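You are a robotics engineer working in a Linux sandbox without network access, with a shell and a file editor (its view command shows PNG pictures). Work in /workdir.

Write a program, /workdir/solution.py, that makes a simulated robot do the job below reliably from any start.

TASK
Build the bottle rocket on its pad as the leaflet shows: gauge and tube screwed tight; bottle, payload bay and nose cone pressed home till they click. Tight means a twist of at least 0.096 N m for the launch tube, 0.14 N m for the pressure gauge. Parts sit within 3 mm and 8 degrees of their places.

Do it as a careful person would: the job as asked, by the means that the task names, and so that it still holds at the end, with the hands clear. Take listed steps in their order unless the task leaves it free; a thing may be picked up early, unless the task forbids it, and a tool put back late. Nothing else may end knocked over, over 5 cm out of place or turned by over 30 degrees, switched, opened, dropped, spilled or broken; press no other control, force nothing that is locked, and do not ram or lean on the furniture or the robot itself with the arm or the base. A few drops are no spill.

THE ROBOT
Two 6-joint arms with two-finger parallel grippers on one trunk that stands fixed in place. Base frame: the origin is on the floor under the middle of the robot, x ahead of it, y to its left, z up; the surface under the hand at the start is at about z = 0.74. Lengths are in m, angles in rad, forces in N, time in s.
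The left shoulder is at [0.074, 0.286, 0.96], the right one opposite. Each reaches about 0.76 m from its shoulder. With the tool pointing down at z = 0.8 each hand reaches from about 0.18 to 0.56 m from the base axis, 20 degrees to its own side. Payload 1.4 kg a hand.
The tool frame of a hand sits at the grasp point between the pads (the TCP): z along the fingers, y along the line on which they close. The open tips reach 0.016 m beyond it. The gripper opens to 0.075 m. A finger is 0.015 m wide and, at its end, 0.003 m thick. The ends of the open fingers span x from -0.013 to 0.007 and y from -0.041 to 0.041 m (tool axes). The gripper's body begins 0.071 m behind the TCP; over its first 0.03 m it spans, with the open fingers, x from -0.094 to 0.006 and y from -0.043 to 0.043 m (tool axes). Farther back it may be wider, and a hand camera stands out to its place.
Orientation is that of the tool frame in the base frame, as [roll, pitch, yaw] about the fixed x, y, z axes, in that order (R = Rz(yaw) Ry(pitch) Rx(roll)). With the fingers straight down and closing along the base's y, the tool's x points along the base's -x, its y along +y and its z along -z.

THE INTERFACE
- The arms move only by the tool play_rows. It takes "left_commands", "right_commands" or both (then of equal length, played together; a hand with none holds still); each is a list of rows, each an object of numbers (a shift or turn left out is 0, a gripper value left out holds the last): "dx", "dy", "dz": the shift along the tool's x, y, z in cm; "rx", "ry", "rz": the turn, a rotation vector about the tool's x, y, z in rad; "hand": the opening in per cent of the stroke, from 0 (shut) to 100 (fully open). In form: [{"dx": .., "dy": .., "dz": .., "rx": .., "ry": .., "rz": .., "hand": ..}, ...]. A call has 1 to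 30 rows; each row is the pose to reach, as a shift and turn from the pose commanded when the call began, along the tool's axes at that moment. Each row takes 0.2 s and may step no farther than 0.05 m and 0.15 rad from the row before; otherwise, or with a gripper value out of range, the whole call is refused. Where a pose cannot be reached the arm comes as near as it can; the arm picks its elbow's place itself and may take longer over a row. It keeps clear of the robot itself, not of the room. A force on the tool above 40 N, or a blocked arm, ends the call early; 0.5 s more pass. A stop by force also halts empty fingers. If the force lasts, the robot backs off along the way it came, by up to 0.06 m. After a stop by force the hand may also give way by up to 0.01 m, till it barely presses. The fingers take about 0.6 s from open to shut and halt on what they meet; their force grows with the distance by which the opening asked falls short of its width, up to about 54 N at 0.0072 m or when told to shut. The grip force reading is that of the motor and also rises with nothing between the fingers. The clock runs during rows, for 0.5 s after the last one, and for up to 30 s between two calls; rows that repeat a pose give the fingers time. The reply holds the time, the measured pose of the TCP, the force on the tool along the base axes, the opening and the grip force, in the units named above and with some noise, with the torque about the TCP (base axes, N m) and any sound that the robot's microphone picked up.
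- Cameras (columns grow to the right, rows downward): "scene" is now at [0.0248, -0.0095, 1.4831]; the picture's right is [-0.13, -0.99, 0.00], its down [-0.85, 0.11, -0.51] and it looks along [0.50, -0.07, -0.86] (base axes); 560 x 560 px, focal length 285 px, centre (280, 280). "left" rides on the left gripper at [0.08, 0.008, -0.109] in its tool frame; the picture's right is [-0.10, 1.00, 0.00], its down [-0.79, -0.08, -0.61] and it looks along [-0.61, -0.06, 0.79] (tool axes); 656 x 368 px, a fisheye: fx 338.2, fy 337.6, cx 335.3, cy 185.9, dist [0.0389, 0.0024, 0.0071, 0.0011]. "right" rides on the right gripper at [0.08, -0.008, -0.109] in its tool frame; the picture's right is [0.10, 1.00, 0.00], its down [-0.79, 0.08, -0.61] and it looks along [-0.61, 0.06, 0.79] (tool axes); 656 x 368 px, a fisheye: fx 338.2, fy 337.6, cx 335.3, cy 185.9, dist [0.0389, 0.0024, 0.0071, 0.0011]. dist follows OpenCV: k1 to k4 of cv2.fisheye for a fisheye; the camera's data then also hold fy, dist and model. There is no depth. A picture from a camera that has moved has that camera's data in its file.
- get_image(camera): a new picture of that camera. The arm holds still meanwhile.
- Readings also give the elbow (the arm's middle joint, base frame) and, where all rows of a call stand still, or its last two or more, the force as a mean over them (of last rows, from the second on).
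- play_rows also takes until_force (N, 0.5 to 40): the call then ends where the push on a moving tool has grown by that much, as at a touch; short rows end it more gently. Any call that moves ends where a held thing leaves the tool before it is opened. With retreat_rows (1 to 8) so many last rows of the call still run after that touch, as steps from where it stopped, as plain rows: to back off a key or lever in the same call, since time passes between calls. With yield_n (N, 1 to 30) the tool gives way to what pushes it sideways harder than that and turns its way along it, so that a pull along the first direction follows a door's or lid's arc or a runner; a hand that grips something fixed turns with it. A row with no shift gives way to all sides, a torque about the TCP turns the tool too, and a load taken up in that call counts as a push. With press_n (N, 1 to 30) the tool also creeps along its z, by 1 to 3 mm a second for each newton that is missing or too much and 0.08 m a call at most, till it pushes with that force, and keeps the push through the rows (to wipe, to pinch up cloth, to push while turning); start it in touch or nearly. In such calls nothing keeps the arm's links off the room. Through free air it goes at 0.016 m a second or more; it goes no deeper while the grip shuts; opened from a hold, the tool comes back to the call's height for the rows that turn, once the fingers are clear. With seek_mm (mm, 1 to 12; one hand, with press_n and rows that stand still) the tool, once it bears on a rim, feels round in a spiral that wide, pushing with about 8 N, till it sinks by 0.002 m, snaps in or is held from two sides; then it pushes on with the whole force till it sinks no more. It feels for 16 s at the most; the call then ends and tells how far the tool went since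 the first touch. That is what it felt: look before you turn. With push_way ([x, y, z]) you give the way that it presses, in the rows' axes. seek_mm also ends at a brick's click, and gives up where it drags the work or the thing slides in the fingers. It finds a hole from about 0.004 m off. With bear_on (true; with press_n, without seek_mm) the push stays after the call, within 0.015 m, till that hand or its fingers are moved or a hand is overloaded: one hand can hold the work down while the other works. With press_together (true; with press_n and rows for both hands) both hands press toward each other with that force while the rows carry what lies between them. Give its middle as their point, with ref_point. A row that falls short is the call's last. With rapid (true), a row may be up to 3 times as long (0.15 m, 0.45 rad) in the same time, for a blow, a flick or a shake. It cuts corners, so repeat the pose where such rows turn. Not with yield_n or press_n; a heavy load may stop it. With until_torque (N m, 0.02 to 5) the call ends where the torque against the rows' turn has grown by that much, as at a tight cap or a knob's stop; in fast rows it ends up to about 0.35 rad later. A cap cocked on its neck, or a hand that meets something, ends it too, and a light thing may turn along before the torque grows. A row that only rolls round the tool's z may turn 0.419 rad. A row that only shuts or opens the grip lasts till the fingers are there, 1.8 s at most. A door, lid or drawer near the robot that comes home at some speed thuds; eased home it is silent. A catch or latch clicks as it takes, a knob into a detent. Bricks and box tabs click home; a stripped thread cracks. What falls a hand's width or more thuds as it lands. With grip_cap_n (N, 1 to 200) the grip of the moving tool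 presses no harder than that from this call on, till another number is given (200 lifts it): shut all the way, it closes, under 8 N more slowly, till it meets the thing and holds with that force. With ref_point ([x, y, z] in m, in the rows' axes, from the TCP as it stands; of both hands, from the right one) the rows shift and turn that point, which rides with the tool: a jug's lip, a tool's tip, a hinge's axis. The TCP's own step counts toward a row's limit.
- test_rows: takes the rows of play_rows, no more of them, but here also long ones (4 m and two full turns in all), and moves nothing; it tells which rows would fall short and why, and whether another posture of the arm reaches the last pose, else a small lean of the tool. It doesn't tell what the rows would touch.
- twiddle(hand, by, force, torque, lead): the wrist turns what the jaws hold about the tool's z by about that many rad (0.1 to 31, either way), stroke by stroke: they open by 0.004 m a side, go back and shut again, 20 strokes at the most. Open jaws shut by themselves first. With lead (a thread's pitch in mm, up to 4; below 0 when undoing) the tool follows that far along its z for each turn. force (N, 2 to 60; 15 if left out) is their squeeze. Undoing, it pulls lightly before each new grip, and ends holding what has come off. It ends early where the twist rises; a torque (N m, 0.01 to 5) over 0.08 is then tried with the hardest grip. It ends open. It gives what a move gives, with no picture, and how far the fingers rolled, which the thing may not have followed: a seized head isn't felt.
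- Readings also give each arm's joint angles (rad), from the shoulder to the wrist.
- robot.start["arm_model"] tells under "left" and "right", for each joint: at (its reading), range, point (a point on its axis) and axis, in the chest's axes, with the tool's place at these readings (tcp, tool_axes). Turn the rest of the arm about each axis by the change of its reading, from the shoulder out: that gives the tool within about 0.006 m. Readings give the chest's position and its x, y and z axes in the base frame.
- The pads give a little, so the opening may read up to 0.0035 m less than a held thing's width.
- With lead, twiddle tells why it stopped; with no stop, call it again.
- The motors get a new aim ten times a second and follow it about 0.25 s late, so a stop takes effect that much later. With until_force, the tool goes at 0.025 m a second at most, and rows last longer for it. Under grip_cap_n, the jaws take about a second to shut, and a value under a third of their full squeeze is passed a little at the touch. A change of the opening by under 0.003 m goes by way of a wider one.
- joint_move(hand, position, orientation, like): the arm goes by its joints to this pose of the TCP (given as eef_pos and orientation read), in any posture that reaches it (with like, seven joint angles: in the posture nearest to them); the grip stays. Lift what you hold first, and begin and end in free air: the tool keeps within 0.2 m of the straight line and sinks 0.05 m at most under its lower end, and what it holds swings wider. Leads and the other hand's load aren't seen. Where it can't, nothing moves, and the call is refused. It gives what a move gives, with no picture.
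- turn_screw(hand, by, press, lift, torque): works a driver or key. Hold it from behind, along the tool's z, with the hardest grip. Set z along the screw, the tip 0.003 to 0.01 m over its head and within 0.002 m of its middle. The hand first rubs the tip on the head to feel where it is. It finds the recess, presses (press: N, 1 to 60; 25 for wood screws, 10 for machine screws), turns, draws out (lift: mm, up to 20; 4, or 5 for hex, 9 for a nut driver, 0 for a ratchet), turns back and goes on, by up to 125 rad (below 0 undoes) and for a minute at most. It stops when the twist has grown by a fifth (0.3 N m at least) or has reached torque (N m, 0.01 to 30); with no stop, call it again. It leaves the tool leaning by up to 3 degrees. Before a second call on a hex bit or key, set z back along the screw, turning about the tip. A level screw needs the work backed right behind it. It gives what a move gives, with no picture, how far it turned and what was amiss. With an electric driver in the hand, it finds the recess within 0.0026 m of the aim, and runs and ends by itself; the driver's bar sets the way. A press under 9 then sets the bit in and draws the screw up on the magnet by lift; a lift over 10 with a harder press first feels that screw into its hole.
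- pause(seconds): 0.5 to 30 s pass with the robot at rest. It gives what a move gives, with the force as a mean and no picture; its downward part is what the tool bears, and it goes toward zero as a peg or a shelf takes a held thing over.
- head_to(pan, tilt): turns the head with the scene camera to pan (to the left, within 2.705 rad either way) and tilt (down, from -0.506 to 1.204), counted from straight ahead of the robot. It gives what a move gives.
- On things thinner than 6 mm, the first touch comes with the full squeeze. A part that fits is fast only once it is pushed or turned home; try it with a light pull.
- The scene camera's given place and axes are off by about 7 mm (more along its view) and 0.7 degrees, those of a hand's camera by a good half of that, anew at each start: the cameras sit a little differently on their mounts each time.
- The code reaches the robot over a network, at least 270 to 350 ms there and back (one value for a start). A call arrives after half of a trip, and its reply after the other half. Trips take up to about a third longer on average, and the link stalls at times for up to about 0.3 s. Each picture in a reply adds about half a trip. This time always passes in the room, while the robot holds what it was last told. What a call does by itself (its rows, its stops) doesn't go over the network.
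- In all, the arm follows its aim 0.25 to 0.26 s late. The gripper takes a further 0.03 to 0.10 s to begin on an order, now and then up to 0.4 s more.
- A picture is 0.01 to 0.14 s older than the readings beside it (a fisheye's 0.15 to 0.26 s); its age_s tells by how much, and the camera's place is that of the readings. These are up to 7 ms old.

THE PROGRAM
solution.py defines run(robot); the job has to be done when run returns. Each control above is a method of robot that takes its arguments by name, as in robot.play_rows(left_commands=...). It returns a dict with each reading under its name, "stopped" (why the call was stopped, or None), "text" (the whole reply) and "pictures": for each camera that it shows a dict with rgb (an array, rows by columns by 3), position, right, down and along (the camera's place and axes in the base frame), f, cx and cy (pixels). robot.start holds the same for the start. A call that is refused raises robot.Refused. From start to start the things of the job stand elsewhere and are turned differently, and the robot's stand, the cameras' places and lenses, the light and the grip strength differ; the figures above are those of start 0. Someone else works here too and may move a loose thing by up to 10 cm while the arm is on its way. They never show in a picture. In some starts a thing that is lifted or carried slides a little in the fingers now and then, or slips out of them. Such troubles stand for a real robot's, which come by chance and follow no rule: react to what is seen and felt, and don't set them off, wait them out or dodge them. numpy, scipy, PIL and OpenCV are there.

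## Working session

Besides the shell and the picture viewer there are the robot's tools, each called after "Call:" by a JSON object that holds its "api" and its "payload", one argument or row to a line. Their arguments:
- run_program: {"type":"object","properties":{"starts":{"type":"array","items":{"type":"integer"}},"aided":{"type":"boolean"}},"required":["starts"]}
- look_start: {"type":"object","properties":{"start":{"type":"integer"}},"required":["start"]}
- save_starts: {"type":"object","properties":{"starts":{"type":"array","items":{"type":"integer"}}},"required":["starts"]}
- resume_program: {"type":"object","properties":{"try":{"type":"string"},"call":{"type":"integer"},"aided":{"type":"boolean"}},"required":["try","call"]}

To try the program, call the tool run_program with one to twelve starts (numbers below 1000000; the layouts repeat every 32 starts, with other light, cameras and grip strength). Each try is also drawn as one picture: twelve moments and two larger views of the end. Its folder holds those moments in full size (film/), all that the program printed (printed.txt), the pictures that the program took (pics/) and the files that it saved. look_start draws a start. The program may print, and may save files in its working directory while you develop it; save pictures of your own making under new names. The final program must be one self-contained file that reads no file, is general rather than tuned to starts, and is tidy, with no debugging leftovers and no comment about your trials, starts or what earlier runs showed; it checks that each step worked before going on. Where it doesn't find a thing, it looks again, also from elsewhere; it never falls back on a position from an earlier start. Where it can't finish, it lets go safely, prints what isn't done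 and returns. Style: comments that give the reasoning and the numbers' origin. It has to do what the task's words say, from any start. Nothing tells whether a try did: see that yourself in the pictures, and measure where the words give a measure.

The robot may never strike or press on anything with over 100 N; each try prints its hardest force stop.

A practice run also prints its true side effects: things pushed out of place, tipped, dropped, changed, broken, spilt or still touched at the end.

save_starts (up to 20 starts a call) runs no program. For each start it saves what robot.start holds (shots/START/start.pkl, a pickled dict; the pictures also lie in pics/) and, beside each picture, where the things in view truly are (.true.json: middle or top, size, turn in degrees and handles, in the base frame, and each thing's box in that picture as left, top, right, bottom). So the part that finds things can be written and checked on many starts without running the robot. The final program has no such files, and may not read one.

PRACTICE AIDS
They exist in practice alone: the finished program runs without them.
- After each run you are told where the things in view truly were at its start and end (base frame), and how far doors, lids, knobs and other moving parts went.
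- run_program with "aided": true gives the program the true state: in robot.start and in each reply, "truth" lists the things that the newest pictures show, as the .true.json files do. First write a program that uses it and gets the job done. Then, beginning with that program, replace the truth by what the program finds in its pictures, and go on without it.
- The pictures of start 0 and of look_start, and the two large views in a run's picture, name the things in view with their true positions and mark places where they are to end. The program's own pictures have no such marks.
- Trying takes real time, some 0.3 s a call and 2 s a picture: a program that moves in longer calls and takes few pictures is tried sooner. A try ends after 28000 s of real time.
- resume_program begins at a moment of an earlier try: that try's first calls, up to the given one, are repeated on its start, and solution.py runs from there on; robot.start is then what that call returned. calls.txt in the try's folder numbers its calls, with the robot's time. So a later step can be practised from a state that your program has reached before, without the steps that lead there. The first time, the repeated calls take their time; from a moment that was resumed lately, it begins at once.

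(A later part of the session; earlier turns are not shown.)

```bash
cd /workdir && cat src/g_sight.py
```

```text
# ---------------------------------------------------------------------------
# Finding things and keeping track of them
# ---------------------------------------------------------------------------

# The colours by which each kind is sought, and the height and half width of that patch in mm.
# The large and striking come first, so that they are not taken for something smaller.
TELLTALES = dict(
    pad=(['green'], 22, 70), leaflet=(['green'], 41, 32), rack=(['wood', 'red'], 20, 55),
    stand=(['wood'], 20, 35), can=(['blue'], 35, 32), collar=(['yellow'], 28, 26),
    nose=(['red'], 45, 32), bay=(['white'], 22, 30), gauge=(['white', 'black'], 25, 20),
    chute=(['orange'], 22, 15), seal=(['black'], 5, 16), ballast=(['lead'], 12, 21),
    bottle=(['red'], 91, 22), tube=(['white'], 20, 14), fin=(['red'], 10, 22))
LEAFLET_PATCH = (0.143, 0.022, 0.041)       # its dark green picture of the rocket from above
FURNITURE = ('pad', 'leaflet', 'rack', 'stand')
PALE = ('tube', 'bay')      # on their shaded side these have the table's colour
FAINT = ('seal', 'bottle')  # their edges tell little: the one is mostly hidden, the other clear
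# Scores of View.match(): enough from one picture, enough from several, and proof of absence.
SURE, SEEN, UNSEEN = 0.5, 0.33, -0.15
AREA = (0.505, 0), (0.335, 0.63)      # the middle and the half sizes of where things are sought
first = operator.itemgetter(0)


def resting_poses(kind, fallen):
    """The ways in which a thing may stand or lie on a flat surface, its middle over the origin."""
    yaws = dict(can=np.arange(0, 90, 15), leaflet=np.arange(-115, -64, 5)).get(
        kind, np.arange(0, 360, 15) if kind in FURNITURE + ('fin',) else [0])
    turns = [rot_z(yaw * DEG) for yaw in yaws]
    if fallen and kind not in FURNITURE:
        if kind in ('gauge', 'collar', 'can', 'bottle', 'bay', 'ballast'):
            turns += [R @ rot_x(TURN / 2) for R in turns]
        rolls = dict(can=[45], fin=[0, 180]).get(kind, [0])
        leans = dict(gauge=[58, 90], collar=[97], nose=[90, 113]).get(kind, [90])
        turns += [rot_z(yaw * DEG) @ rot_x(tilt * DEG) @ rot_z(roll * DEG)
                  for yaw in range(0, 360, 20) for tilt in leans for roll in rolls]
    shape = SHAPES[kind]
    return [frame([*-(R @ shape.centre)[:2], -(shape.corners @ R[2]).min()], R) for R in turns]


class World:
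    def __init__(self, start, make_arm):
        self.state = state = Filter()
        self.arms = [make_arm(state, name, start) for name in ('left', 'right')]
        self.head = Node(state, None, camera_pose(start['pictures']['scene']))
        self.head_camera = Node(state, self.head, np.eye(4), six(5, 5, 8, 0.5, 0.5, 0.5))
        self.table_colours = {}
        self.parts = parts = {kind: Thing(state, kind) for kind in TELLTALES
                              if kind not in ('tube', 'fin')}
        parts['socket'] = Thing(state, 'socket', parts['pad'], frame(SOCKET_PLACE),
                                six(1, 1, 0.3, 0, 0, 0))
        parts['stud'] = Thing(state, 'stud', parts['pad'], frame(STUD_PLACE), six(2, 2, 0.5, 0, 0, 0))
        parts['tube'] = Thing(state, 'tube', parts['stand'], STAND_HOLE, six(2, 2, 0.5, 1, 1, 0))
        self.fins = [Thing(state, 'fin', parts['rack'], slot, six(2, 1, 0.3, 1, 0.3, 1))
                     for slot in RACK_SLOTS]
        parts['rocket'] = Thing(state, 'rocket', parts['socket'])     # the room that it will take up
        parts['rocket'].found = False
        self.things = [*parts.values(), *self.fins]
        self.scores = {}
        self.setbacks = 0       # how often the present step has gone wrong
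        self.footprint = []     # places where things have stood, which therefore are table

    def bodies(self, camera, without=()):
        return ([body for arm in self.arms for body in arm.bodies(camera) if body[2] not in without]
                + [(thing.shape, thing.pose(), thing) for thing in self.things
                   if thing.known() and thing not in without] + [(TRUNK, np.eye(4), None)])

    def group(self, node):
        """A node with all that rides on it."""
        return [node] + [t for t in self.things if t is not node and t.found and t.rides_on(node)]

    def ground(self, p):
        """The height of what a loose thing would lie on at p."""
        pad = self.parts['pad']
        on_pad = pad.found and (abs(carry(inv(pad.local), p)[:2]) < pad.shape.high[:2]).all()
        return TABLE + PAD_TOP * on_pad

    def posture(self):
        return [(arm.q, arm.gap) for arm in self.arms], self.head.local

    def revisit(self, views):
        """Each of some views in turn, with the robot as it stood for that picture."""
        now = self.posture()
        for view in [*views, None]:
            joints, self.head.local = view.posture if view else now
            for arm, (arm.q, arm.gap) in zip(self.arms, joints):
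                arm.correct(0)
            if view:
                yield view

    def study(self, picture, camera, focus=(), widely=False):
        """Learn from a picture. The things in focus are checked more closely than the rest.
        A loose thing that is not where it was is sought all over the picture."""
        view = View(picture, camera, self.posture())
        self.table_colours[camera] = view.read_colours(self.bodies(camera),
                                                       self.table_colours.get(camera))
        self.scores, hints, nodes = {}, {}, []
        fingers = camera.parent.fingers if widely and camera is not self.head_camera else []
        for node in fingers + self.things:
            if node in fingers or node.known() and self.worth_fitting(view, node, focus):
                if self.track(view, node, node in focus, hints):
                    nodes.append(node)
        self.fit(view, [n for n in nodes if n in fingers or n.known()], hints)
        for thing in self.things:
            if thing in focus and (thing in nodes or thing in self.scores):
                self.scrutinise(view, thing)
            score = self.scores.get(thing, 1) * thing.found
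            if thing.parent is None and score < (SEEN if thing in focus else UNSEEN):
                self.find(thing, [view], SURE, thing.touched)
        return view

    @staticmethod
    def worth_fitting(view, thing, focus):
        middle = thing.middle()
        pixels = thing.shape.radius * view.scale(middle)
        near = any(t.rides_on(thing) for t in focus) or view.scale(middle) > 600 or not focus
        return thing.kind != 'leaflet' and near and pixels > 4 and view.shows(view.project(middle), -0.7 * pixels)

    def pixel_spread(self, view, node, X, own=False):
        """The covariance of where X shows in the picture; with own, from the node's place alone."""
        J = view.slopes(np.array([X, X]), np.eye(2)) @ (node.jacobian() - view.camera.jacobian())
        at = node.at if own else slice(None)
        return J[:, at] @ self.state.P[at, at] @ J[:, at].T

    def track(self, view, node, closely, hints):
        """Check by its colours where a node shows. Returns whether its edges should be fitted."""
        X = carry(node.pose(), node.shape.centre)
        loose = isinstance(node, Thing) and not isinstance(node.parent, Thing)
        if isinstance(node, Thing) and not (loose or closely):
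            if np.trace(self.pixel_spread(view, node, X, own=True)) < 3 ** 2:
                return True
        spread = self.pixel_spread(view, node, X)
        reach = 3 * math.sqrt(np.linalg.eigvalsh(spread)[1]) + 3 + loose * 0.012 * view.scale(X)
        group = self.group(node)
        score, share, shift, noise = view.match([(n.shape, n.pose(), n) for n in group],
                                                self.bodies(view.camera, group), min(reach, 70))
        if shift is None or share < 0.2:
            return False
        if share > 0.4:
            self.scores[node] = score
        if score < 0.15:
            return score > -0.1 and (np.trace(spread) < 3 ** 2 or closely and node.kind not in FAINT)
        if loose and shift @ np.linalg.solve(spread + noise, shift) > 3.5 ** 2:
            if node.parent is None:
                node.blur(six(15, 15, 0, 0, 0, 5))
            elif node.parent is view.camera.parent:
                node.blur(six(8, 0.3, 8, 0.3, 8, 0.3))      # it has slid between the pads
            else:
                return True
        hints[node] = node.shape.centre, view.project(X) + shift, noise
        return True

    @staticmethod
    def lose(thing):
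        thing.last_place = thing.place()
        thing.parent, thing.found, thing.built = None, False, False

    def trial(self, view, thing, T, reach, detail=26):
        """How well a thing shows within reach of the pose T: the score, its weight as evidence,
        the best pose, and a hint for fit()."""
        group, X = self.group(thing), carry(T, thing.shape.centre)
        pixels = view.scale(X) * thing.shape.radius
        if not view.shows(view.project(X), -0.5 * pixels):
            return 0, 0, T, None
        score, share, shift, noise = view.match(
            [(n.shape, T @ inv(thing.pose()) @ n.pose(), None) for n in group],
            self.bodies(view.camera, group), reach * view.scale(X) + 2, detail)
        if shift is None or share < (0.3 if thing.kind in FURNITURE else 0.5):
            return 0, 0, T, None
        uv = view.project(X) + shift
        return (score, share * min(1, pixels / 16), shifted(T, view.on_plane(uv, X[2]) - X),
                (thing.shape.centre, uv, noise))

    def free(self, thing, T):
        """Whether a thing could be at T without reaching deep into another."""
        points = carry(T, np.vstack([thing.shape.skin, thing.shape.centre]))
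        return all(t.shape.distance(carry(inv(t.pose()), points)).min() > -0.005
                   for t in self.things if t.known() and not t.rides_on(thing))

    def ways_to_rest(self, view, thing, uv, fallen):
        """Scores and poses in which a thing might show about a pixel: the best first, and each
        unlike those before it."""
        poses, reach = resting_poses(thing.kind, fallen), min(0.5 * thing.shape.radius + 0.01, 0.07)
        floor = TABLE if thing.kind in FURNITURE else self.ground(view.on_plane(uv, TABLE + 0.02))
        tried, given = [], []
        for T in poses:
            patch = carry(T, LEAFLET_PATCH if thing.kind == 'leaflet' else thing.shape.centre)
            up = patch[2] if fallen else TELLTALES[thing.kind][1] * MM
            T = shifted(T, [*(view.on_plane(uv, floor + up) - patch)[:2], floor])
            tried.append(self.trial(view, thing, T, reach, 16))
        for _, _, T, _ in sorted(tried, key=first, reverse=True):
            alike = [norm(offset(T, P)[3:]) for P in given if abs(P[2, 2] - T[2, 2]) < 0.2]
            if len(alike) < 3 and min(alike, default=9) > 25 * DEG:
                given.append(T)
                score, weight, T, _ = max(
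                    (self.trial(view, thing, swung(T, carry(T, thing.shape.centre), rot_z(yaw * DEG)), 0.3 * reach)
                     for yaw in ((0, -5, 5) if len(poses) > 1 else (0,))), key=first)
                yield score * weight ** 0.3, T

    def sightings(self, view, thing, fallen):
        """The poses, with their scores, in which a thing would best explain patches of its colour."""
        colours, height, half = TELLTALES[thing.kind]
        for uv in self.patches(view, self.bodies(view.camera, self.group(thing)), colours, height * MM, half * MM):
            score, T = next(self.ways_to_rest(view, thing, uv, fallen))
            if score > 0.05 and (abs(T[:2, 3] - AREA[0]) < AREA[1]).all() and (
                    thing.kind in FURNITURE or self.free(thing, T)):
                yield score, T

    def poll(self, thing, T, views):
        """The mean score of a pose in some views, and each view's trial."""
        votes = [self.trial(view, thing, T, 0.008) for view in self.revisit(views)]
        scores, weights = np.array([vote[:2] for vote in votes]).T
        return scores @ weights / (weights.sum() + 0.1), votes

    def find(self, thing, views, needed=SEEN, fallen=True):
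        """Put a thing where some views agree best that it is, if they do agree on a place."""
        haunts = thing.seat.haunts() if thing.seat and not thing.found else []
        poses = [thing.pose()] * thing.found + [thing.seat.base.pose() @ local for local in haunts]
        polls = [self.poll(thing, T, views) for T in poses]
        if max(map(first, polls), default=0) < SURE + 0.1:
            for _, T in sorted((sighting for view in self.revisit(views)
                                for sighting in self.sightings(view, thing, fallen)), key=first)[::-1]:
                apart = [norm(offset(T, P) / six(15, 15, 15, 30, 30, 30)) for P in poses]
                if len(poses) < 5 + len(haunts) and min(apart, default=9) > 1:
                    score, votes = self.poll(thing, T, views)
                    letdowns = sum(norm(carry(T, thing.shape.centre) - p) < 0.025 for p in thing.missed_at)
                    poses.append(T)
                    polls.append((score * 0.8 ** letdowns, votes))
        self.polls = [(round(float(s), 2), T[:2, 3].round(2).tolist()) for (s, _), T in zip(polls, poses)] #DEV
        top = max(map(first, polls), default=-1)
        if top < needed or thing.found and top < polls[0][0] + 0.1:
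            return
        # Between places whose colours do about equally well, the edges decide.
        rivals = [i for i, (score, _) in enumerate(polls) if score >= max(needed, top - 0.2)]
        best = rivals[0] if len(rivals) == 1 else max(rivals, key=lambda i: self.merit(
            self.anchor, thing, None, poses[i], six(10, 10, 2, 3, 3, 6), views))
        score, votes = polls[best]
        if best < len(haunts):
            self.anchor(thing, thing.seat.base, haunts[best], six(3, 3, 4, 8, 8, 4), views)
        else:
            ranked = sorted(zip(views, votes), key=lambda p: p[1][0] * p[1][1], reverse=True)
            T = ranked[0][1][2]
            if fallen:
                T = self.which_way_up(thing, T, [view for view, _ in ranked[:4]], None if score > SURE else 0)
                if T is None:
                    return
            self.set_down(thing, T, views)
            self.footprint.append(thing.place()[:2])
        self.scores[thing] = score

    def merit(self, place, *arguments):
        """What anchor() or set_down() would return; nothing is changed."""
        with self.state.supposing():
            return place(*arguments)

    def anchor(self, thing, base, local, sigma, views):
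        """Place a thing afresh and fit it to some views. Returns how much of its edges shows in them."""
        thing.put(base, local, sigma, carry(local, thing.shape.centre))
        thing.found, support = True, 0
        for view, (score, _, _, hint) in zip(self.revisit(views), self.poll(thing, thing.pose(), views)[1]):
            if score > SEEN / 2 or hint and thing.kind in PALE:
                self.fit(view, self.group(thing), {thing: hint} if score > SEEN / 2 else {})
                support += view.support(thing, self.bodies(view.camera)).sum()
        return support

    def set_down(self, thing, T, views):
        """As anchor(), for a loose thing that rests about as T has it."""
        upright = abs(T[2, 2]) > 0.999
        if not upright or len(resting_poses(thing.kind, False)) > 1:
            T = max((swung(T, carry(T, thing.shape.centre), rot_z(yaw * DEG)) for yaw in (0, -3, 3, -7, 7)),
                    key=lambda T: self.poll(thing, T, views)[0])
        return self.anchor(thing, None, T, six(30, 30, 0.1, 0, 0, 8) if upright else six(30, 30, 2, 4, 4, 12), views)

    def which_way_up(self, thing, T, views, support=None):
        """Colours tell well where a thing is, but edges tell better how it lies. Returns the way of
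        resting about T whose edges show best; or None, if T's support is not clearly outdone."""

        def lead(P):
            return 1 if P[2, 2] < 0.9 else 1.1 if thing.touched else 2

        options = [T]
        for view in self.revisit(views[:1]):
            uv = view.project(carry(T, thing.shape.centre))
            options += [P for _, P in self.ways_to_rest(view, thing, uv, True)]
        merits = [lead(P) * self.merit(self.set_down, thing, P, views) for P in options]
        self.merits = [(round(lean(P) / DEG), round(heading(P[:3, 2]) / DEG), round(float(self.poll(thing, P, views)[0]), 2), round(float(m))) for P, m in zip(options, merits)] #DEV
        if support is None or max(merits) > 1.2 * lead(T) * max(support, 5):
            return options[np.argmax(merits)]
        return None

    def scrutinise(self, view, thing):
        """Settle by its edges what the colours leave in doubt about a thing that is seen from close by."""
        support = view.support(thing, self.bodies(view.camera))
        if thing.parent is None and (thing.touched or support.mean() < 0.2):
            T = self.which_way_up(thing, thing.pose(), [view], support.sum())
            if T is not None:
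                self.set_down(thing, T, [view])
                self.scores[thing] = self.poll(thing, thing.pose(), [view])[0]
        elif thing.parent in self.arms and len(support) > 30:
            # It may have slid or tipped between the pads by more than the fit can follow.
            slides = (0, -7, 7) * bool(thing.kind != 'seal' or support.mean() < 0.12)
            tips = (-12, 12, -24, 24, -38, 38) * bool(support.mean() < 0.12)
            self.reconsider(view, thing, support, six(4, 0.4, 4, 0.7, 5, 0.7),
                            [shifted(thing.local, mm * MM * thing.parent.tool[2, :3]) for mm in slides]
                            + [swung(thing.local, np.zeros(3), rot_y(a * DEG)) for a in tips])
        elif thing.kind == 'can' and thing.built and len(support) > 30:
            # A fin that bears on its rim can cock it on the collar.
            cocked = [swung(shifted(thing.local, 0.003 * UP), CAN_PIVOT, rot(12 * DEG * level(a * DEG)))
                      for a in range(0, 360, 45)]
            self.reconsider(view, thing, support, six(3, 3, 2, 4, 4, 5), cocked * bool(support.mean() < 0.17))
            self.mind_the_grooves(view, thing)
        elif thing.kind == 'seal' and thing.parent and thing in self.scores:
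            # The shadow at the socket's foot can pass for it, so only the very spot counts.
            self.scores[thing] = self.trial(view, thing, thing.pose(), 0.001)[0]
        if thing.kind not in FAINT:     # in deep shade or glare, its edges still show that it is there
            support = view.support(thing, self.bodies(view.camera))
            if len(support) > 20:
                self.scores[thing] = max(self.scores.get(thing, -1), 2.5 * (support.mean() - 0.03))

    def reconsider(self, view, thing, support, sigma, options):
        """Move a thing to one of some other places on its parent, if its edges show clearly better there."""
        merits = [self.merit(self.anchor, thing, thing.parent, local, sigma, [view]) for local in options]
        if max(merits, default=0) > max(0.18 * len(support), 1.6 * support.sum() + 8):
            note('  reconsider', thing.kind, len(support), round(support.sum()), np.round(merits)) #DEV
            self.anchor(thing, thing.parent, options[np.argmax(merits)], sigma, [view])
            self.scores[thing] = self.poll(thing, thing.pose(), [view])[0]

    def mind_the_grooves(self, view, can):
        """The rails' edges lie so close together that the fit can settle on the wrong ones. The groove
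        down each rail is unmistakable: it is darker than the lips on both sides of it."""
        turns = np.arange(-30, 31) * 0.5 * DEG
        bodies, T = self.bodies(view.camera), can.pose()
        facing = unit(carry(inv(T), view.camera.place()) * [1, 1, 0])
        spots = np.array([(x, y, z) for z in range(16, 51, 3) for x, y in ((36.5, 0), (38, -5.3), (38, 5.3))]) * MM
        darker, count = np.zeros((2, len(turns)))
        for rail in (rail for rail in RAILS if rail[:3, 0] @ facing > 0.6):
            uv = view.project(carry(spun(T, turns + heading(rail[:3, 0])), spots))
            bare = (view.shows(uv, 2) & (view.like(COLOURS.index('red'), uv) < 0.5)
                    & (view.cast(bodies, uv)[1] == [owner for _, _, owner in bodies].index(can)))
            light = np.log(cv2.remap(view.rgb, np.float32(uv), None, cv2.INTER_LINEAR).sum(-1) + 24)
            light, bare = light.reshape(len(turns), -1, 3), bare.reshape(len(turns), -1, 3).all(-1)
            darker += ((light[..., 1:].min(-1) - light[..., 0]) * bare).sum(1)
            count += bare.sum(1)
        darker /= np.maximum(count, 8)
        turn = turns[darker.argmax()]
        if darker.max() > max(0.55, 2 * darker[len(turns) // 2]) and abs(turn) > 2.2 * DEG and lean(can.local) < COCKED:
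            note('  grooves %.1f %.2f' % (turn / DEG, darker.max())) #DEV
            self.anchor(can, can.parent, spun(can.local, turn), six(0.5, 0.5, 0.6, 0.5, 0.5, 1), [view])

    @staticmethod
    def patches(view, bodies, colours, height, half):
        """The pixels of up to three patches of these colours that no known body accounts for."""
        cell = max(0.004, half / 4)
        xy = grid(np.subtract(*AREA) - 0.03, (np.add(AREA[1], 0.03) * 2 / cell).astype(int), cell)
        uv = view.project(np.dstack([xy, np.full(xy.shape[:2], TABLE + height)]))
        like = np.max([view.like(COLOURS.index(c), uv) for c in colours], 0) * view.shows(uv)
        likely = like > 0.3
        like[likely] -= view.like(view.cast(bodies, uv[likely])[3], uv[likely])
        like = np.float32(np.maximum(like, 0) * likely)
        inner, outer = (cv2.GaussianBlur(like, (0, 0), k * half / cell) for k in (0.55, 1.5))
        contrast = inner - outer
        peaks = (contrast >= cv2.dilate(contrast, np.ones((7, 7)))) & (contrast > 0.08)
        return uv[peaks][np.argsort(-contrast[peaks])[:3]]

    def fit(self, view, nodes, hints):
        """Update the filter with the nodes' edges, seeking them ever nearer to where they should be."""
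        if not nodes:
            return
        state, total, samples = self.state, np.zeros(len(self.state.P)), {}
        for i, reach in enumerate((0, 8, 5, 3, 2, 2)):
            if i in (1, 3):
                samples = view.outlines(nodes, self.bodies(view.camera))
            H, b, camera = np.zeros_like(state.P), np.zeros_like(total), view.camera.jacobian()
            for node in nodes:
                A, g = self.evidence(view, node, samples.get(node), hints.get(node), reach)
                J = node.jacobian() - camera
                H += J.T @ A @ J
                b += J.T @ g
            P = np.linalg.solve(np.eye(len(H)) + state.P @ H, state.P)
            step = P @ (b + H @ total) - total
            state.correct(step)
            total += step
        state.P = (P + P.T) / 2

    @staticmethod
    def evidence(view, node, samples, hint, reach):
        """What the picture says of a node's twist against the camera: information matrix and vector."""
        T = node.pose()
        A, g = np.zeros((6, 6)), np.zeros(6)
        if samples and len(samples[0]) > 5:
            edges, colours, side = samples
            X, uv, normal, _ = view.edge_places(T, edges)
            miss, quality = view.find_edges(uv, normal, colours, reach)
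            noise = 0.3 * reach
            weight = quality / (1 + (miss / noise) ** 2) ** 1.5 / noise ** 2
            # Blur makes an outline seem up to 0.4 pixels too wide or narrow all round.
            rows = np.c_[view.slopes(X, normal), side]
            A, g = rows.T * weight @ rows, rows.T @ (weight * miss)
            share = A[:6, 6] / (A[6, 6] + 0.4 ** -2)
            A, g = A[:6, :6] - np.outer(share, A[6, :6]), g[:6] - share * g[6]
        if hint:
            X = carry(T, hint[0])
            rows = view.slopes(np.array([X, X]), np.eye(2))
            miss = hint[1] - view.project(X)
            doubt = 1 + (reach > 0) * miss @ np.linalg.solve(hint[2], miss) / 2
            weighted = np.linalg.solve(hint[2] * doubt, rows)
            A, g = A + rows.T @ weighted, g + weighted.T @ miss
        # However many edges agree, the model's own errors set a floor to what they can tell.
        X = carry(T, node.shape.centre)
        ray = X - view.camera.place()
        across, turn = 0.15 * MM + 0.3 / view.scale(X), 0.1 * DEG + 0.2 * MM / node.shape.radius
        along = across + norm(ray) * (0.002 + 0.25 * MM / node.shape.radius)
        floor = pose_twists(X, onto(UP, ray)) * [across, across, along, *[turn] * 3]
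        damp = np.linalg.inv(np.eye(6) + A @ floor @ floor.T)
        return damp @ A, damp @ g
```

```bash
cd /workdir && cat src/j_plan.py
```

```text
# ---------------------------------------------------------------------------
# Choosing grips, and routes for a thing that one grip can't take all the way
# ---------------------------------------------------------------------------

@dataclass
class Grip:
    pose: np.ndarray    # the tool in the thing's frame
    point: np.ndarray   # the middle between the pads, in the thing's frame
    width: float        # the opening that is read when the thing is held
    opening: float      # the opening with which the fingers pass over it
    back: float         # how far the tool draws back along its z to be clear of it
    cost: float
    shut: float = 0     # the opening that is asked for in order to hold it


# Where each kind is best held, in mm: the point's x and height, the way that the tool leans
# (degrees), how far toward the fingertips the point lies from the TCP, the least height of the tips
# (they stay over the table and over the rim of what the part sinks into), the part's width there,
# and the lean that suits best.
HOLDS = dict(
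    gauge=[(0, 22, 0, 5, 9, 40, 10)],
    tube=[(0, 80, 0, 3, 60, 20, 10)],
    seal=[(0, 4, 0, 12, 0.5, 33, 10), (0, 4, 0, 3, -20, 33, 10)],
    collar=[(0, 40, 0, 3, 20, 48, 15)],
    can=[(0, 52, 45, 4, 30, 61, 20)],
    fin=[(30, 42, 180, 3, 20, 4, 30), (38, 34, 180, 6, 20, 4, -10), (27, 40, 0, 3, 20, 4, -40)],
    bottle=[(0, 115, 0, 3, 80, 52, 30)],
    bay=[(0, 14, 0, 5, 3, 60, 15)],
    ballast=[(0, 13.5, 0, 12.5, 10.3, 43, 10)],
    chute=[(0, 22, 0, 5, 9, 27, 15)],
    nose=[(0, 36, 0, 8, 12, 59, 20)])
# Other places by which a part can be held if it has fallen or is hard to get at: the point's x and
# height, the axes of a tool that would come straight down there, and the width.
ODD_HOLDS = dict(
    gauge=[(0, z, DOWN, width) for z, width in ((17, 40), (25, 40), (6, 23))],
    tube=[(0, z, DOWN, 20) for z in (25, 47, 75)],
    seal=[(0, z, DOWN, 33) for z in (3, 5)],
    collar=[(0, z, DOWN, 48) for z in (12, 26, 41)],
    can=[(0, z, rot_z(45 * DEG) @ DOWN, 61) for z in (9, 31, 55)],
    fin=[(22, 30, DOWN, 4), (42, 18, DOWN, 4), (27.5, 8, rot_z(TURN / 4) @ DOWN, 55),
         (27.5, 16, rot_z(TURN / 4) @ DOWN, 55), (6, 32, rot_x(TURN / 4), 64)],
    bottle=[(0, z, DOWN, 52) for z in (72, 95, 120)],
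    bay=[(0, z, DOWN, width) for z, width in ((6, 60), (19, 60), (29, 52))],
    ballast=[(0, z, DOWN, 43) for z in (4, 9, 14)],
    chute=[(0, z, DOWN, 27) for z in (8, 17, 26)],
    nose=[(0, z, DOWN, 59) for z in (10, 26, 42)])
# Where a fingertip can be put into a part to draw it along: how far on this side of its axis, and how high.
HOLLOWS = dict(seal=(0, 0.005), ballast=(0.003, 0.016), bay=(0.012, 0.029))
# The squeeze in N: gentle for what is hollow or soft, hard for the thin tube that has to be screwed.
SQUEEZE = dict(gauge=20, tube=45, seal=4, collar=10, can=15, fin=20, bottle=12, bay=20, ballast=20,
               chute=10, nose=15)


def tried_grip(kind, pose, point, width, spare, cost):
    """A list with that grip, if the hand then touches the thing with its pads alone."""
    shape = SHAPES[kind]
    balls = placed(pose, hand_balls(min(width + 3, 1.1 * width) * MM))
    back = np.clip(0.028 - carry(inv(pose), shape.corners)[:, 2].min(), 0.04, 0.085)
    # The pads give by about 1 mm, and the bottle a little itself. The seal is squeezed by 1.9 mm:
    # at 0.44 N a mm that holds it, yet leaves it round enough to pass over the tube.
    read = (width - dict(bottle=3, seal=1.9, fin=0.4, tube=2).get(kind, 0.8)) * MM
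    grip = Grip(pose, point, read, min((width + spare) * MM, STROKE), back, cost, read * (kind == 'seal'))
    return [grip] if (shape.distance(balls[:, :3]) - balls[:, 3]).min() > 0 else []


@functools.cache
def good_grips(kind):
    grips = []
    tips = np.array([(x, 0, FINGER[0, 0]) for x in FINGER[0, 1:3]]) * MM
    for (x, z, facing, depth, lowest, width, best), tilt in itertools.product(HOLDS[kind], range(-40, 71, 10)):
        # A shallow grip is taken nearer to the corner of the tips that hangs lowest.
        within = np.array([4 * math.sin(tilt * DEG) * (depth > 10), 0, depth]) * MM
        point = np.array([x, 0, z]) * MM
        pose = frame(point, pointing(facing * DEG, tilt * DEG)) @ frame(-within)
        pose[2, 3] += max(0, lowest * MM - carry(pose, tips)[:, 2].min())
        cost = min(0.5 * ((tilt - best) / 40) ** 2, 1.5) + 0.6 * (depth > 10)
        grips += tried_grip(kind, pose, point, width, 16, cost)
    return grips


@functools.cache
def odd_grips(kind):
    """Grips from all sides, out to the very tips; a round part holds even a little short of its middle."""
    grips = []
    for (x, z, axes, width), tilt in itertools.product(ODD_HOLDS[kind], range(-175, 181, 5)):
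        pads = [(0, 4, 0), (0, 9, 0.3), (0, 12.5, 0.8), (4, 13, 1.2), (-3.5, 13, 1.2)]
        if kind != 'fin' and 30 < tilt < 70:
            pads += [(aside, 15 + 0.08 * width, 3) for aside in (-4, 0)]
        point = np.array([x, 0, z]) * MM
        off_centre = norm(point - SHAPES[kind].centre) / 0.04
        for aside, depth, cost in pads * (tilt % 15 == 0 or 40 < tilt < 60):
            pose = frame(point, axes @ rot_y(tilt * DEG)) @ frame([-aside * MM, 0, -depth * MM])
            grips += tried_grip(kind, pose, point, width, 9, 1.5 + cost + off_centre)
    return grips


def forks():
    """With the bottle on, the fingers can't get round the can. They turn it by forking a fin loosely."""
    return [dataclasses.replace(grip, pose=RAILS[0] @ grip.pose, point=carry(RAILS[0], grip.point),
                                width=0.0065, shut=0.0065) for grip in good_grips('fin')]


def likenesses(kind):
    """The turns about its own axis that make no difference to a thing."""
    return np.arange(0, TURN, dict(fin=TURN, can=TURN / 4).get(kind, SPIN_STEP))


SPIN_STEP = 10 * DEG
LIFT = 0.03         # takes any part out of its holder


@dataclass
class Fit:
    """How a part goes onto its base. Heights are those of its foot over its seat, in m."""
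    mouth: float        # where the close fit begins
    clear: float        # where it is above everything
    play: float         # how far off it may be at the mouth and still go in
    rests: float = 0    # where the hand leaves off lowering it
    push: float = 3     # the force, in N, with which it is pressed down there
    shove: float = 4    # the force with which it is helped on if it sticks before that
    snaps: bool = False
    short: float = 0    # how far short of the middle it is brought to the mouth

    def gate(self):
        """The height at which the part has to be in line."""
        return self.clear if self.clear < self.mouth + 0.01 else self.mouth


SET_DOWN, INTO_RACK = Fit(0.011, 0.004, 0.004, push=1), Fit(0.009, 0.009, 0.0015, push=1)
HOVER = 0.018
COCKED = 6 * DEG    # the task allows 8 degrees


@dataclass
class Station:
    """A pose in which a thing is taken or left, and what that costs with each arm and grip."""
    pose: np.ndarray
    cost: np.ndarray    # by arm and grip
    spin: np.ndarray    # by arm and grip: the best turn of the thing about its own axis
    base: Thing = None  # what it rests on there
    fit: Fit = None
    giver: Arm = None   # for a station in the air: the arm that hands the thing to the other
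    turn: float = 0     # how far the base has to be turned first


class Router:
    """Plans how one thing gets from where it is to where it belongs."""

    def __init__(self, world, thing, held_by=None, odd=False):
        """held_by is the grip in which the thing is now. With odd, odd grips may be used to take it."""
        self.world, self.thing, self.in_hand = world, thing, bool(held_by)
        extra = []
        if held_by:
            extra = [dataclasses.replace(held_by, pose=inv(thing.local), cost=0)]
        elif odd:
            self.grips = odd_grips(thing.kind)
            costs = self.source().cost + [grip.cost for grip in self.grips]
            best = {}       # for each arm and each way of the tool
            for arm, i in zip(*np.unravel_index(np.argsort(costs, None)[:np.isfinite(costs).sum()], costs.shape)):
                best.setdefault((arm, *self.grips[i].pose[:3, 1:3].ravel().round(2)), i)
            extra = [self.grips[i] for i in set(best.values())]
        self.grips = good_grips(thing.kind) + extra
        if thing.kind == 'can' and world.parts['bottle'].built:
            self.grips = forks()

    def costs(self, poses, rise):
        """What it costs each arm to hold the thing at some poses with each grip, to draw back from
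        there, and to lift it. The cost grows from 0 as a joint nears its end or the hand an obstacle."""
        grips = self.grips
        tools = poses[..., None, :, :] @ np.array([grip.pose for grip in grips])
        back = tools @ frame([[0, 0, -grip.back] for grip in grips])
        gaps = np.broadcast_to([grip.opening for grip in grips], tools.shape[:-2])
        costs = np.full((2, *gaps.shape), np.inf)
        for arm, cost in zip(self.world.arms, costs):
            space = Space(self.world, arm, [self.thing], other_arm=False)
            q = arm.solve(np.array([tools, back, shifted(tools, rise * UP)]))
            # Near a straight elbow, a few mm more of reach take a great deal of its range.
            margin = np.minimum(slack(q), 0.5 * (q[..., 2] - 0.45)).min(0)
            able = (margin > 0.02) & (tools[..., 2, 2] < 0.5)
            if able.any():
                q = q[:, able]
                room = np.min([space.clearance(k, gaps[able], grazing=True) for k in q], 0)
                cost[able] = (np.where(room > 0.001, (np.maximum(0.012 - room, 0) / 0.007) ** 2, np.inf)
                              + (np.maximum(0.3 - margin[able], 0) / 0.2) ** 2
                              + 0.3 * (q[0, :, 4] - TURN / 4) ** 2 + 0.08 * q[0, :, 5] ** 2)
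        # After a setback the costs are shaken up, so that the same thing is not tried over and over.
        setbacks = self.world.setbacks
        return costs + max(setbacks - 1, 0) * np.random.default_rng(setbacks).random(costs.shape)

    def station(self, pose, base=None, fit=SET_DOWN, spins=None, to_turn=False):
        """With to_turn, the hand should be able to go on clockwise from there."""
        spins = likenesses(self.thing.kind) if spins is None else spins
        costs = self.costs(spun(pose, spins), max(LIFT, fit.clear + HOVER))
        if to_turn:
            easy = costs < costs.min((0, 1, 2)) + 3
            run = np.cumprod([np.roll(easy, k, 1) for k in range(1, 16)], 0).sum(0) * SPIN_STEP
            costs += 1.5 / (run + 0.3)
        return Station(pose, costs.min(1), spins[costs.argmin(1)], base, fit)

    def source(self):
        pose = self.thing.pose()
        if self.in_hand:
            cost = np.full((2, len(self.grips)), np.inf)
            cost[self.world.arms.index(self.thing.parent), -1] = 0
            return Station(pose, cost, cost)
        return self.station(pose)

    def spots(self):
        """Some free places on the table, well within the area in which things have stood."""
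        world, thing = self.world, self.thing
        hull = ConvexHull(np.array(world.footprint)).equations
        points = grid(np.subtract(*AREA), (np.array(AREA[1]) / 0.01).astype(int), 0.02).reshape(-1, 2)
        points = points[(points @ hull[:, :2].T + hull[:, 2]).max(1) < 0]
        points = np.c_[points, np.full(len(points), TABLE)]
        solids = Space(world, world.arms[0], [thing]).solids
        room = np.min([shape.distance(carry(T, points + z * UP)) - berth
                       for T, shape, berth in solids for z in (0.01, 0.06)], 0)
        spots = []
        for i in np.argsort(-np.minimum(room, 0.09) + 0.02 * points[:, 0]):
            if room[i] > thing.shape.high[0] + 0.02 and all(norm(points[i] - p) > 0.055 for p in spots):
                spots.append(points[i])
        return spots[:24]

    def relays(self):
        """Ever more places where the thing might be set down for a new grip."""
        world, kind = self.world, self.thing.kind
        yield []
        if kind == 'fin':
            rack = world.parts['rack']
            taken = [fin.place() for fin in world.fins if fin.known() and fin.parent not in world.arms]
            yield [self.station(T, rack, INTO_RACK) for T in rack.pose() @ np.array(RACK_SLOTS)
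                   if all(norm(T[:3, 3] - p) > 0.02 for p in taken)]
        spots, step = self.spots(), dict(fin=45, can=30).get(kind, 360)
        spins = likenesses(kind)[::1 if step < 360 else 2]
        yield [self.station(frame(p, rot_z(yaw * DEG)), spins=spins)
               for p in spots for yaw in range(0, 90 if kind == 'can' else 360, step)]
        arms = np.arange(2)[:, None] + np.zeros(len(self.grips))
        yield [Station(None, np.where(arms == i, HANDOVER_COST, np.inf), arms * 0, giver=arm)
               for i, arm in enumerate(world.arms)]

    def route(self, goals):
        """The first leg of the cheapest route to one of some stations."""
        stations = [self.source(), *goals]
        for more in self.relays():
            stations += more
            leg = self.first_leg(stations, len(goals))
            if leg.cost < 2 * LEG_COST + 1.5:
                return leg
        while leg.end and leg.end.giver:
            leg.meeting = self.meeting(leg.arm, leg.grip, leg.then)
            if leg.meeting:
                break
            leg.end.cost[self.world.arms.index(leg.arm), [grip is leg.grip for grip in self.grips]] = np.inf
            leg = self.first_leg(stations, len(goals))
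        return leg

    def first_leg(self, stations, goals):
        """Of the cheapest route from the first station to one of the next so many."""
        price = np.array([grip.cost / 2 for grip in self.grips])
        only_good = np.where(np.arange(len(price)) < len(good_grips(self.thing.kind)), 0, np.inf)
        arrive = np.float32([station.cost + price for station in stations])
        leave = np.float32([np.where(self.world.arms[0] is s.giver, [[np.inf], [0]], [[0], [np.inf]]) + price
                            if s.giver else s.cost + price for s in stations])
        leave[1:] += only_good
        legs = np.array([(arrive + cost).min((1, 2)) for cost in leave]) + LEG_COST
        legs[1:1 + goals] = np.inf
        total, before = dijkstra(np.where(legs < np.inf, legs, 0), indices=0, return_predecessors=True)
        stops = [1 + total[1:1 + goals].argmin()]
        if total[stops[0]] == np.inf:
            return Leg(np.inf)
        while before[stops[0]]:
            stops.insert(0, before[stops[0]])
        at = np.unravel_index((leave[0] + arrive[stops[0]]).argmin(), leave[0].shape)
        end, then, goal = (stations[stop] for stop in (stops[0], stops[:2][-1], stops[-1]))
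        return Leg(total[stops[-1]], self.world.arms[at[0]], self.grips[at[1]], stations[0].spin[at],
                   end, end.spin[at], then, goal)

    def meeting(self, giver, held_by, then):
        """How an arm can hand the thing to the other, for the way on to a station: the pose of the
        giver's tool, and the taker's grip with its turn about the thing's axis. None if it can't."""
        taker = self.world.arms[self.world.arms[0] is giver]
        theirs = placed(held_by.pose, hand_balls(np.array([held_by.width, held_by.opening])))
        theirs = np.vstack([*theirs, theirs[1] - [*held_by.pose[:3, 2] * 0.02, 0]])
        takes = []
        for grip, onward in zip(good_grips(self.thing.kind), then.cost[self.world.arms.index(taker)]):
            for spin in likenesses(self.thing.kind)[::3 if self.thing.kind != 'can' else 1] if onward < np.inf else ():
                pose = spun(np.eye(4), spin) @ grip.pose
                own = np.vstack([placed(pose @ frame([0, 0, -back]), hand_balls(gap))
                                 for back, gap in ((0, grip.width), (0, grip.opening), (0.02, grip.opening))])
                room = room_between(own, theirs)
                if room > 0.002:
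                    takes.append((grip, spin, inv(held_by.pose) @ pose,
                                  grip.cost + onward + (max(0.012 - room, 0) / 0.007) ** 2))
        if not takes:
            return None
        tools = np.array([frame(place, pointing(-giver.side * yaw * DEG, tilt * DEG) @ rot_z(roll * DEG))
                          for place in MEETING_PLACES for yaw in (20, 45, 70, 95) for tilt in (15, 40, 65, 90)
                          for roll in range(-120, 121, 30)])
        q = giver.solve(tools)
        tools, q = tools[slack(q) > 0.15], q[slack(q) > 0.15]
        meets = tools[:, None] @ np.array([take[2] for take in takes])
        r = taker.solve(np.array([meets, meets @ frame([0, 0, -0.08])]))
        margin = np.minimum(slack(r).min(0), slack(q)[:, None])
        costs = (np.where(margin > 0.1, (np.maximum(0.5 - margin, 0) / 0.3) ** 2, np.inf)
                 + [take[3] for take in takes] + 5 * tools[:, None, 2, 3])
        spaces = [Space(self.world, arm, [self.thing], other_arm=False) for arm in (giver, taker)]
        for i, j in zip(*np.unravel_index(np.argsort(costs, None)[:min(np.isfinite(costs).sum(), 300)], costs.shape)):
            links = link_balls(giver.chain(q[i])[0]), link_balls(taker.chain(r[0, i, j])[0])
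            hands = placed(tools[i], BODY_BALLS), placed(meets[i, j], BODY_BALLS)
            if min(spaces[0].clearance(q[i:i + 1], STROKE).min(), spaces[1].clearance(r[:, i, j], STROKE).min(),
                   room_between(np.vstack([links[0], hands[0]]), links[1]),
                   room_between(links[0], hands[1])) > 0.02:
                return tools[i], *takes[j][:2]
        return None

    def hook(self):
        """How best to put the shut fingertips into a low, hollow part and draw it toward a shoulder:
        the arm, the tool's pose in the thing's frame, and the pull. None if there is no way."""
        world, thing, options = self.world, self.thing, []
        yaw, tilt, roll = np.array(list(itertools.product(
            range(-20, 21, 10), range(38, 72, 3), range(-90, 91, 10)))).T * DEG
        for arm in world.arms:
            bearing = heading(thing.place() - shoulder(arm.side))
            pull, (near, height) = -0.06 * level(bearing), HOLLOWS[thing.kind]
            tools = frame(thing.place() + near * unit(pull) + height * UP,
                          pointing(bearing + yaw, tilt) @ rot_z(roll)) @ frame([0, 0, -FINGER[0, 0] * MM])
            q = arm.solve(np.array([shifted(tools, move) for move in (0 * UP, 0.02 * UP, pull / 2, pull)]))
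            able = np.flatnonzero(slack(q).min(0) > 0.1)
            if len(able) and all(world.free(thing, shifted(thing.pose(), k * pull)) for k in (0.6, 1.2)):
                space = Space(world, arm, [thing], other_arm=False)
                room = np.min([space.clearance(k[able], 0.0, grazing=True) for k in q], 0)
                costs = (np.maximum(0.4 - slack(q).min(0)[able], 0) / 0.2) ** 2 + (np.maximum(0.012 - room, 0) / 0.007) ** 2
                options += [(cost + tilt[i], arm, inv(thing.pose()) @ tools[i], pull)
                            for i, cost in zip(able[room > 0.001], costs[room > 0.001])]
        return min(options, key=first)[1:] if options else None

    def swing(self, angle):
        """How best to take hold of the thing to turn it about its axis: the arm, the grip, the turn
        of the thing at which to begin, and how much of angle is done in one stroke."""
        thing, step = self.thing, math.copysign(SPIN_STEP, angle)
        around = np.arange(0, TURN, SPIN_STEP)
        costs = self.costs(spun(thing.pose(), around), 0)
        starts = np.rint(likenesses(thing.kind) / SPIN_STEP).astype(int)
        count = min(math.ceil(angle / step), 18)
        ahead = costs[:, (starts + np.arange(count + 1)[:, None] * int(np.sign(angle))) % len(around)]
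        # What rides on the thing turns with the hand, so it need only be missed at the start.
        riders = self.world.group(thing)[1:]
        for (i, start), (j, grip) in itertools.product(enumerate(starts), enumerate(self.grips * bool(riders))):
            balls = placed(spun(thing.pose(), around[start]) @ grip.pose, hand_balls(grip.opening))
            room = min((r.shape.distance(carry(inv(r.pose()), balls[:, :3])) - balls[:, 3]).min() for r in riders)
            ahead[:, :, i, j] += np.inf if room < 0.001 else (max(0.008 - room, 0) / 0.005) ** 2
        done = np.minimum(np.arange(1, count + 1) * SPIN_STEP, abs(angle))
        worst = np.maximum.accumulate(ahead, 1)[:, 1:]
        total = worst + [grip.cost for grip in self.grips] + (1.5 * min(abs(angle), 3) / done)[:, None, None]
        a, n, i, j = np.unravel_index(total.argmin(), total.shape)
        if total[a, n, i, j] == np.inf:
            raise Trouble(f'no way to turn the {thing.kind}')
        return self.world.arms[a], self.grips[j], around[starts[i]], math.copysign(done[n], angle)


@dataclass
class Leg:
    cost: float             # of the whole route
    arm: Arm = None
    grip: Grip = None
    taken_at: float = 0     # the turn about the thing's own axis with which the grip is taken
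    end: Station = None
    left_at: float = 0      # the same where it is left
    then: Station = None    # the station after that
    goal: Station = None
    meeting: tuple = None   # if the leg ends in the air: see Router.meeting()


LEG_COST, HANDOVER_COST = 2.5, 1.5
MEETING_PLACES = [(x, y, z) for x in (0.33, 0.42) for y in (-0.1, 0.1) for z in (0.93, 1.06)]
```

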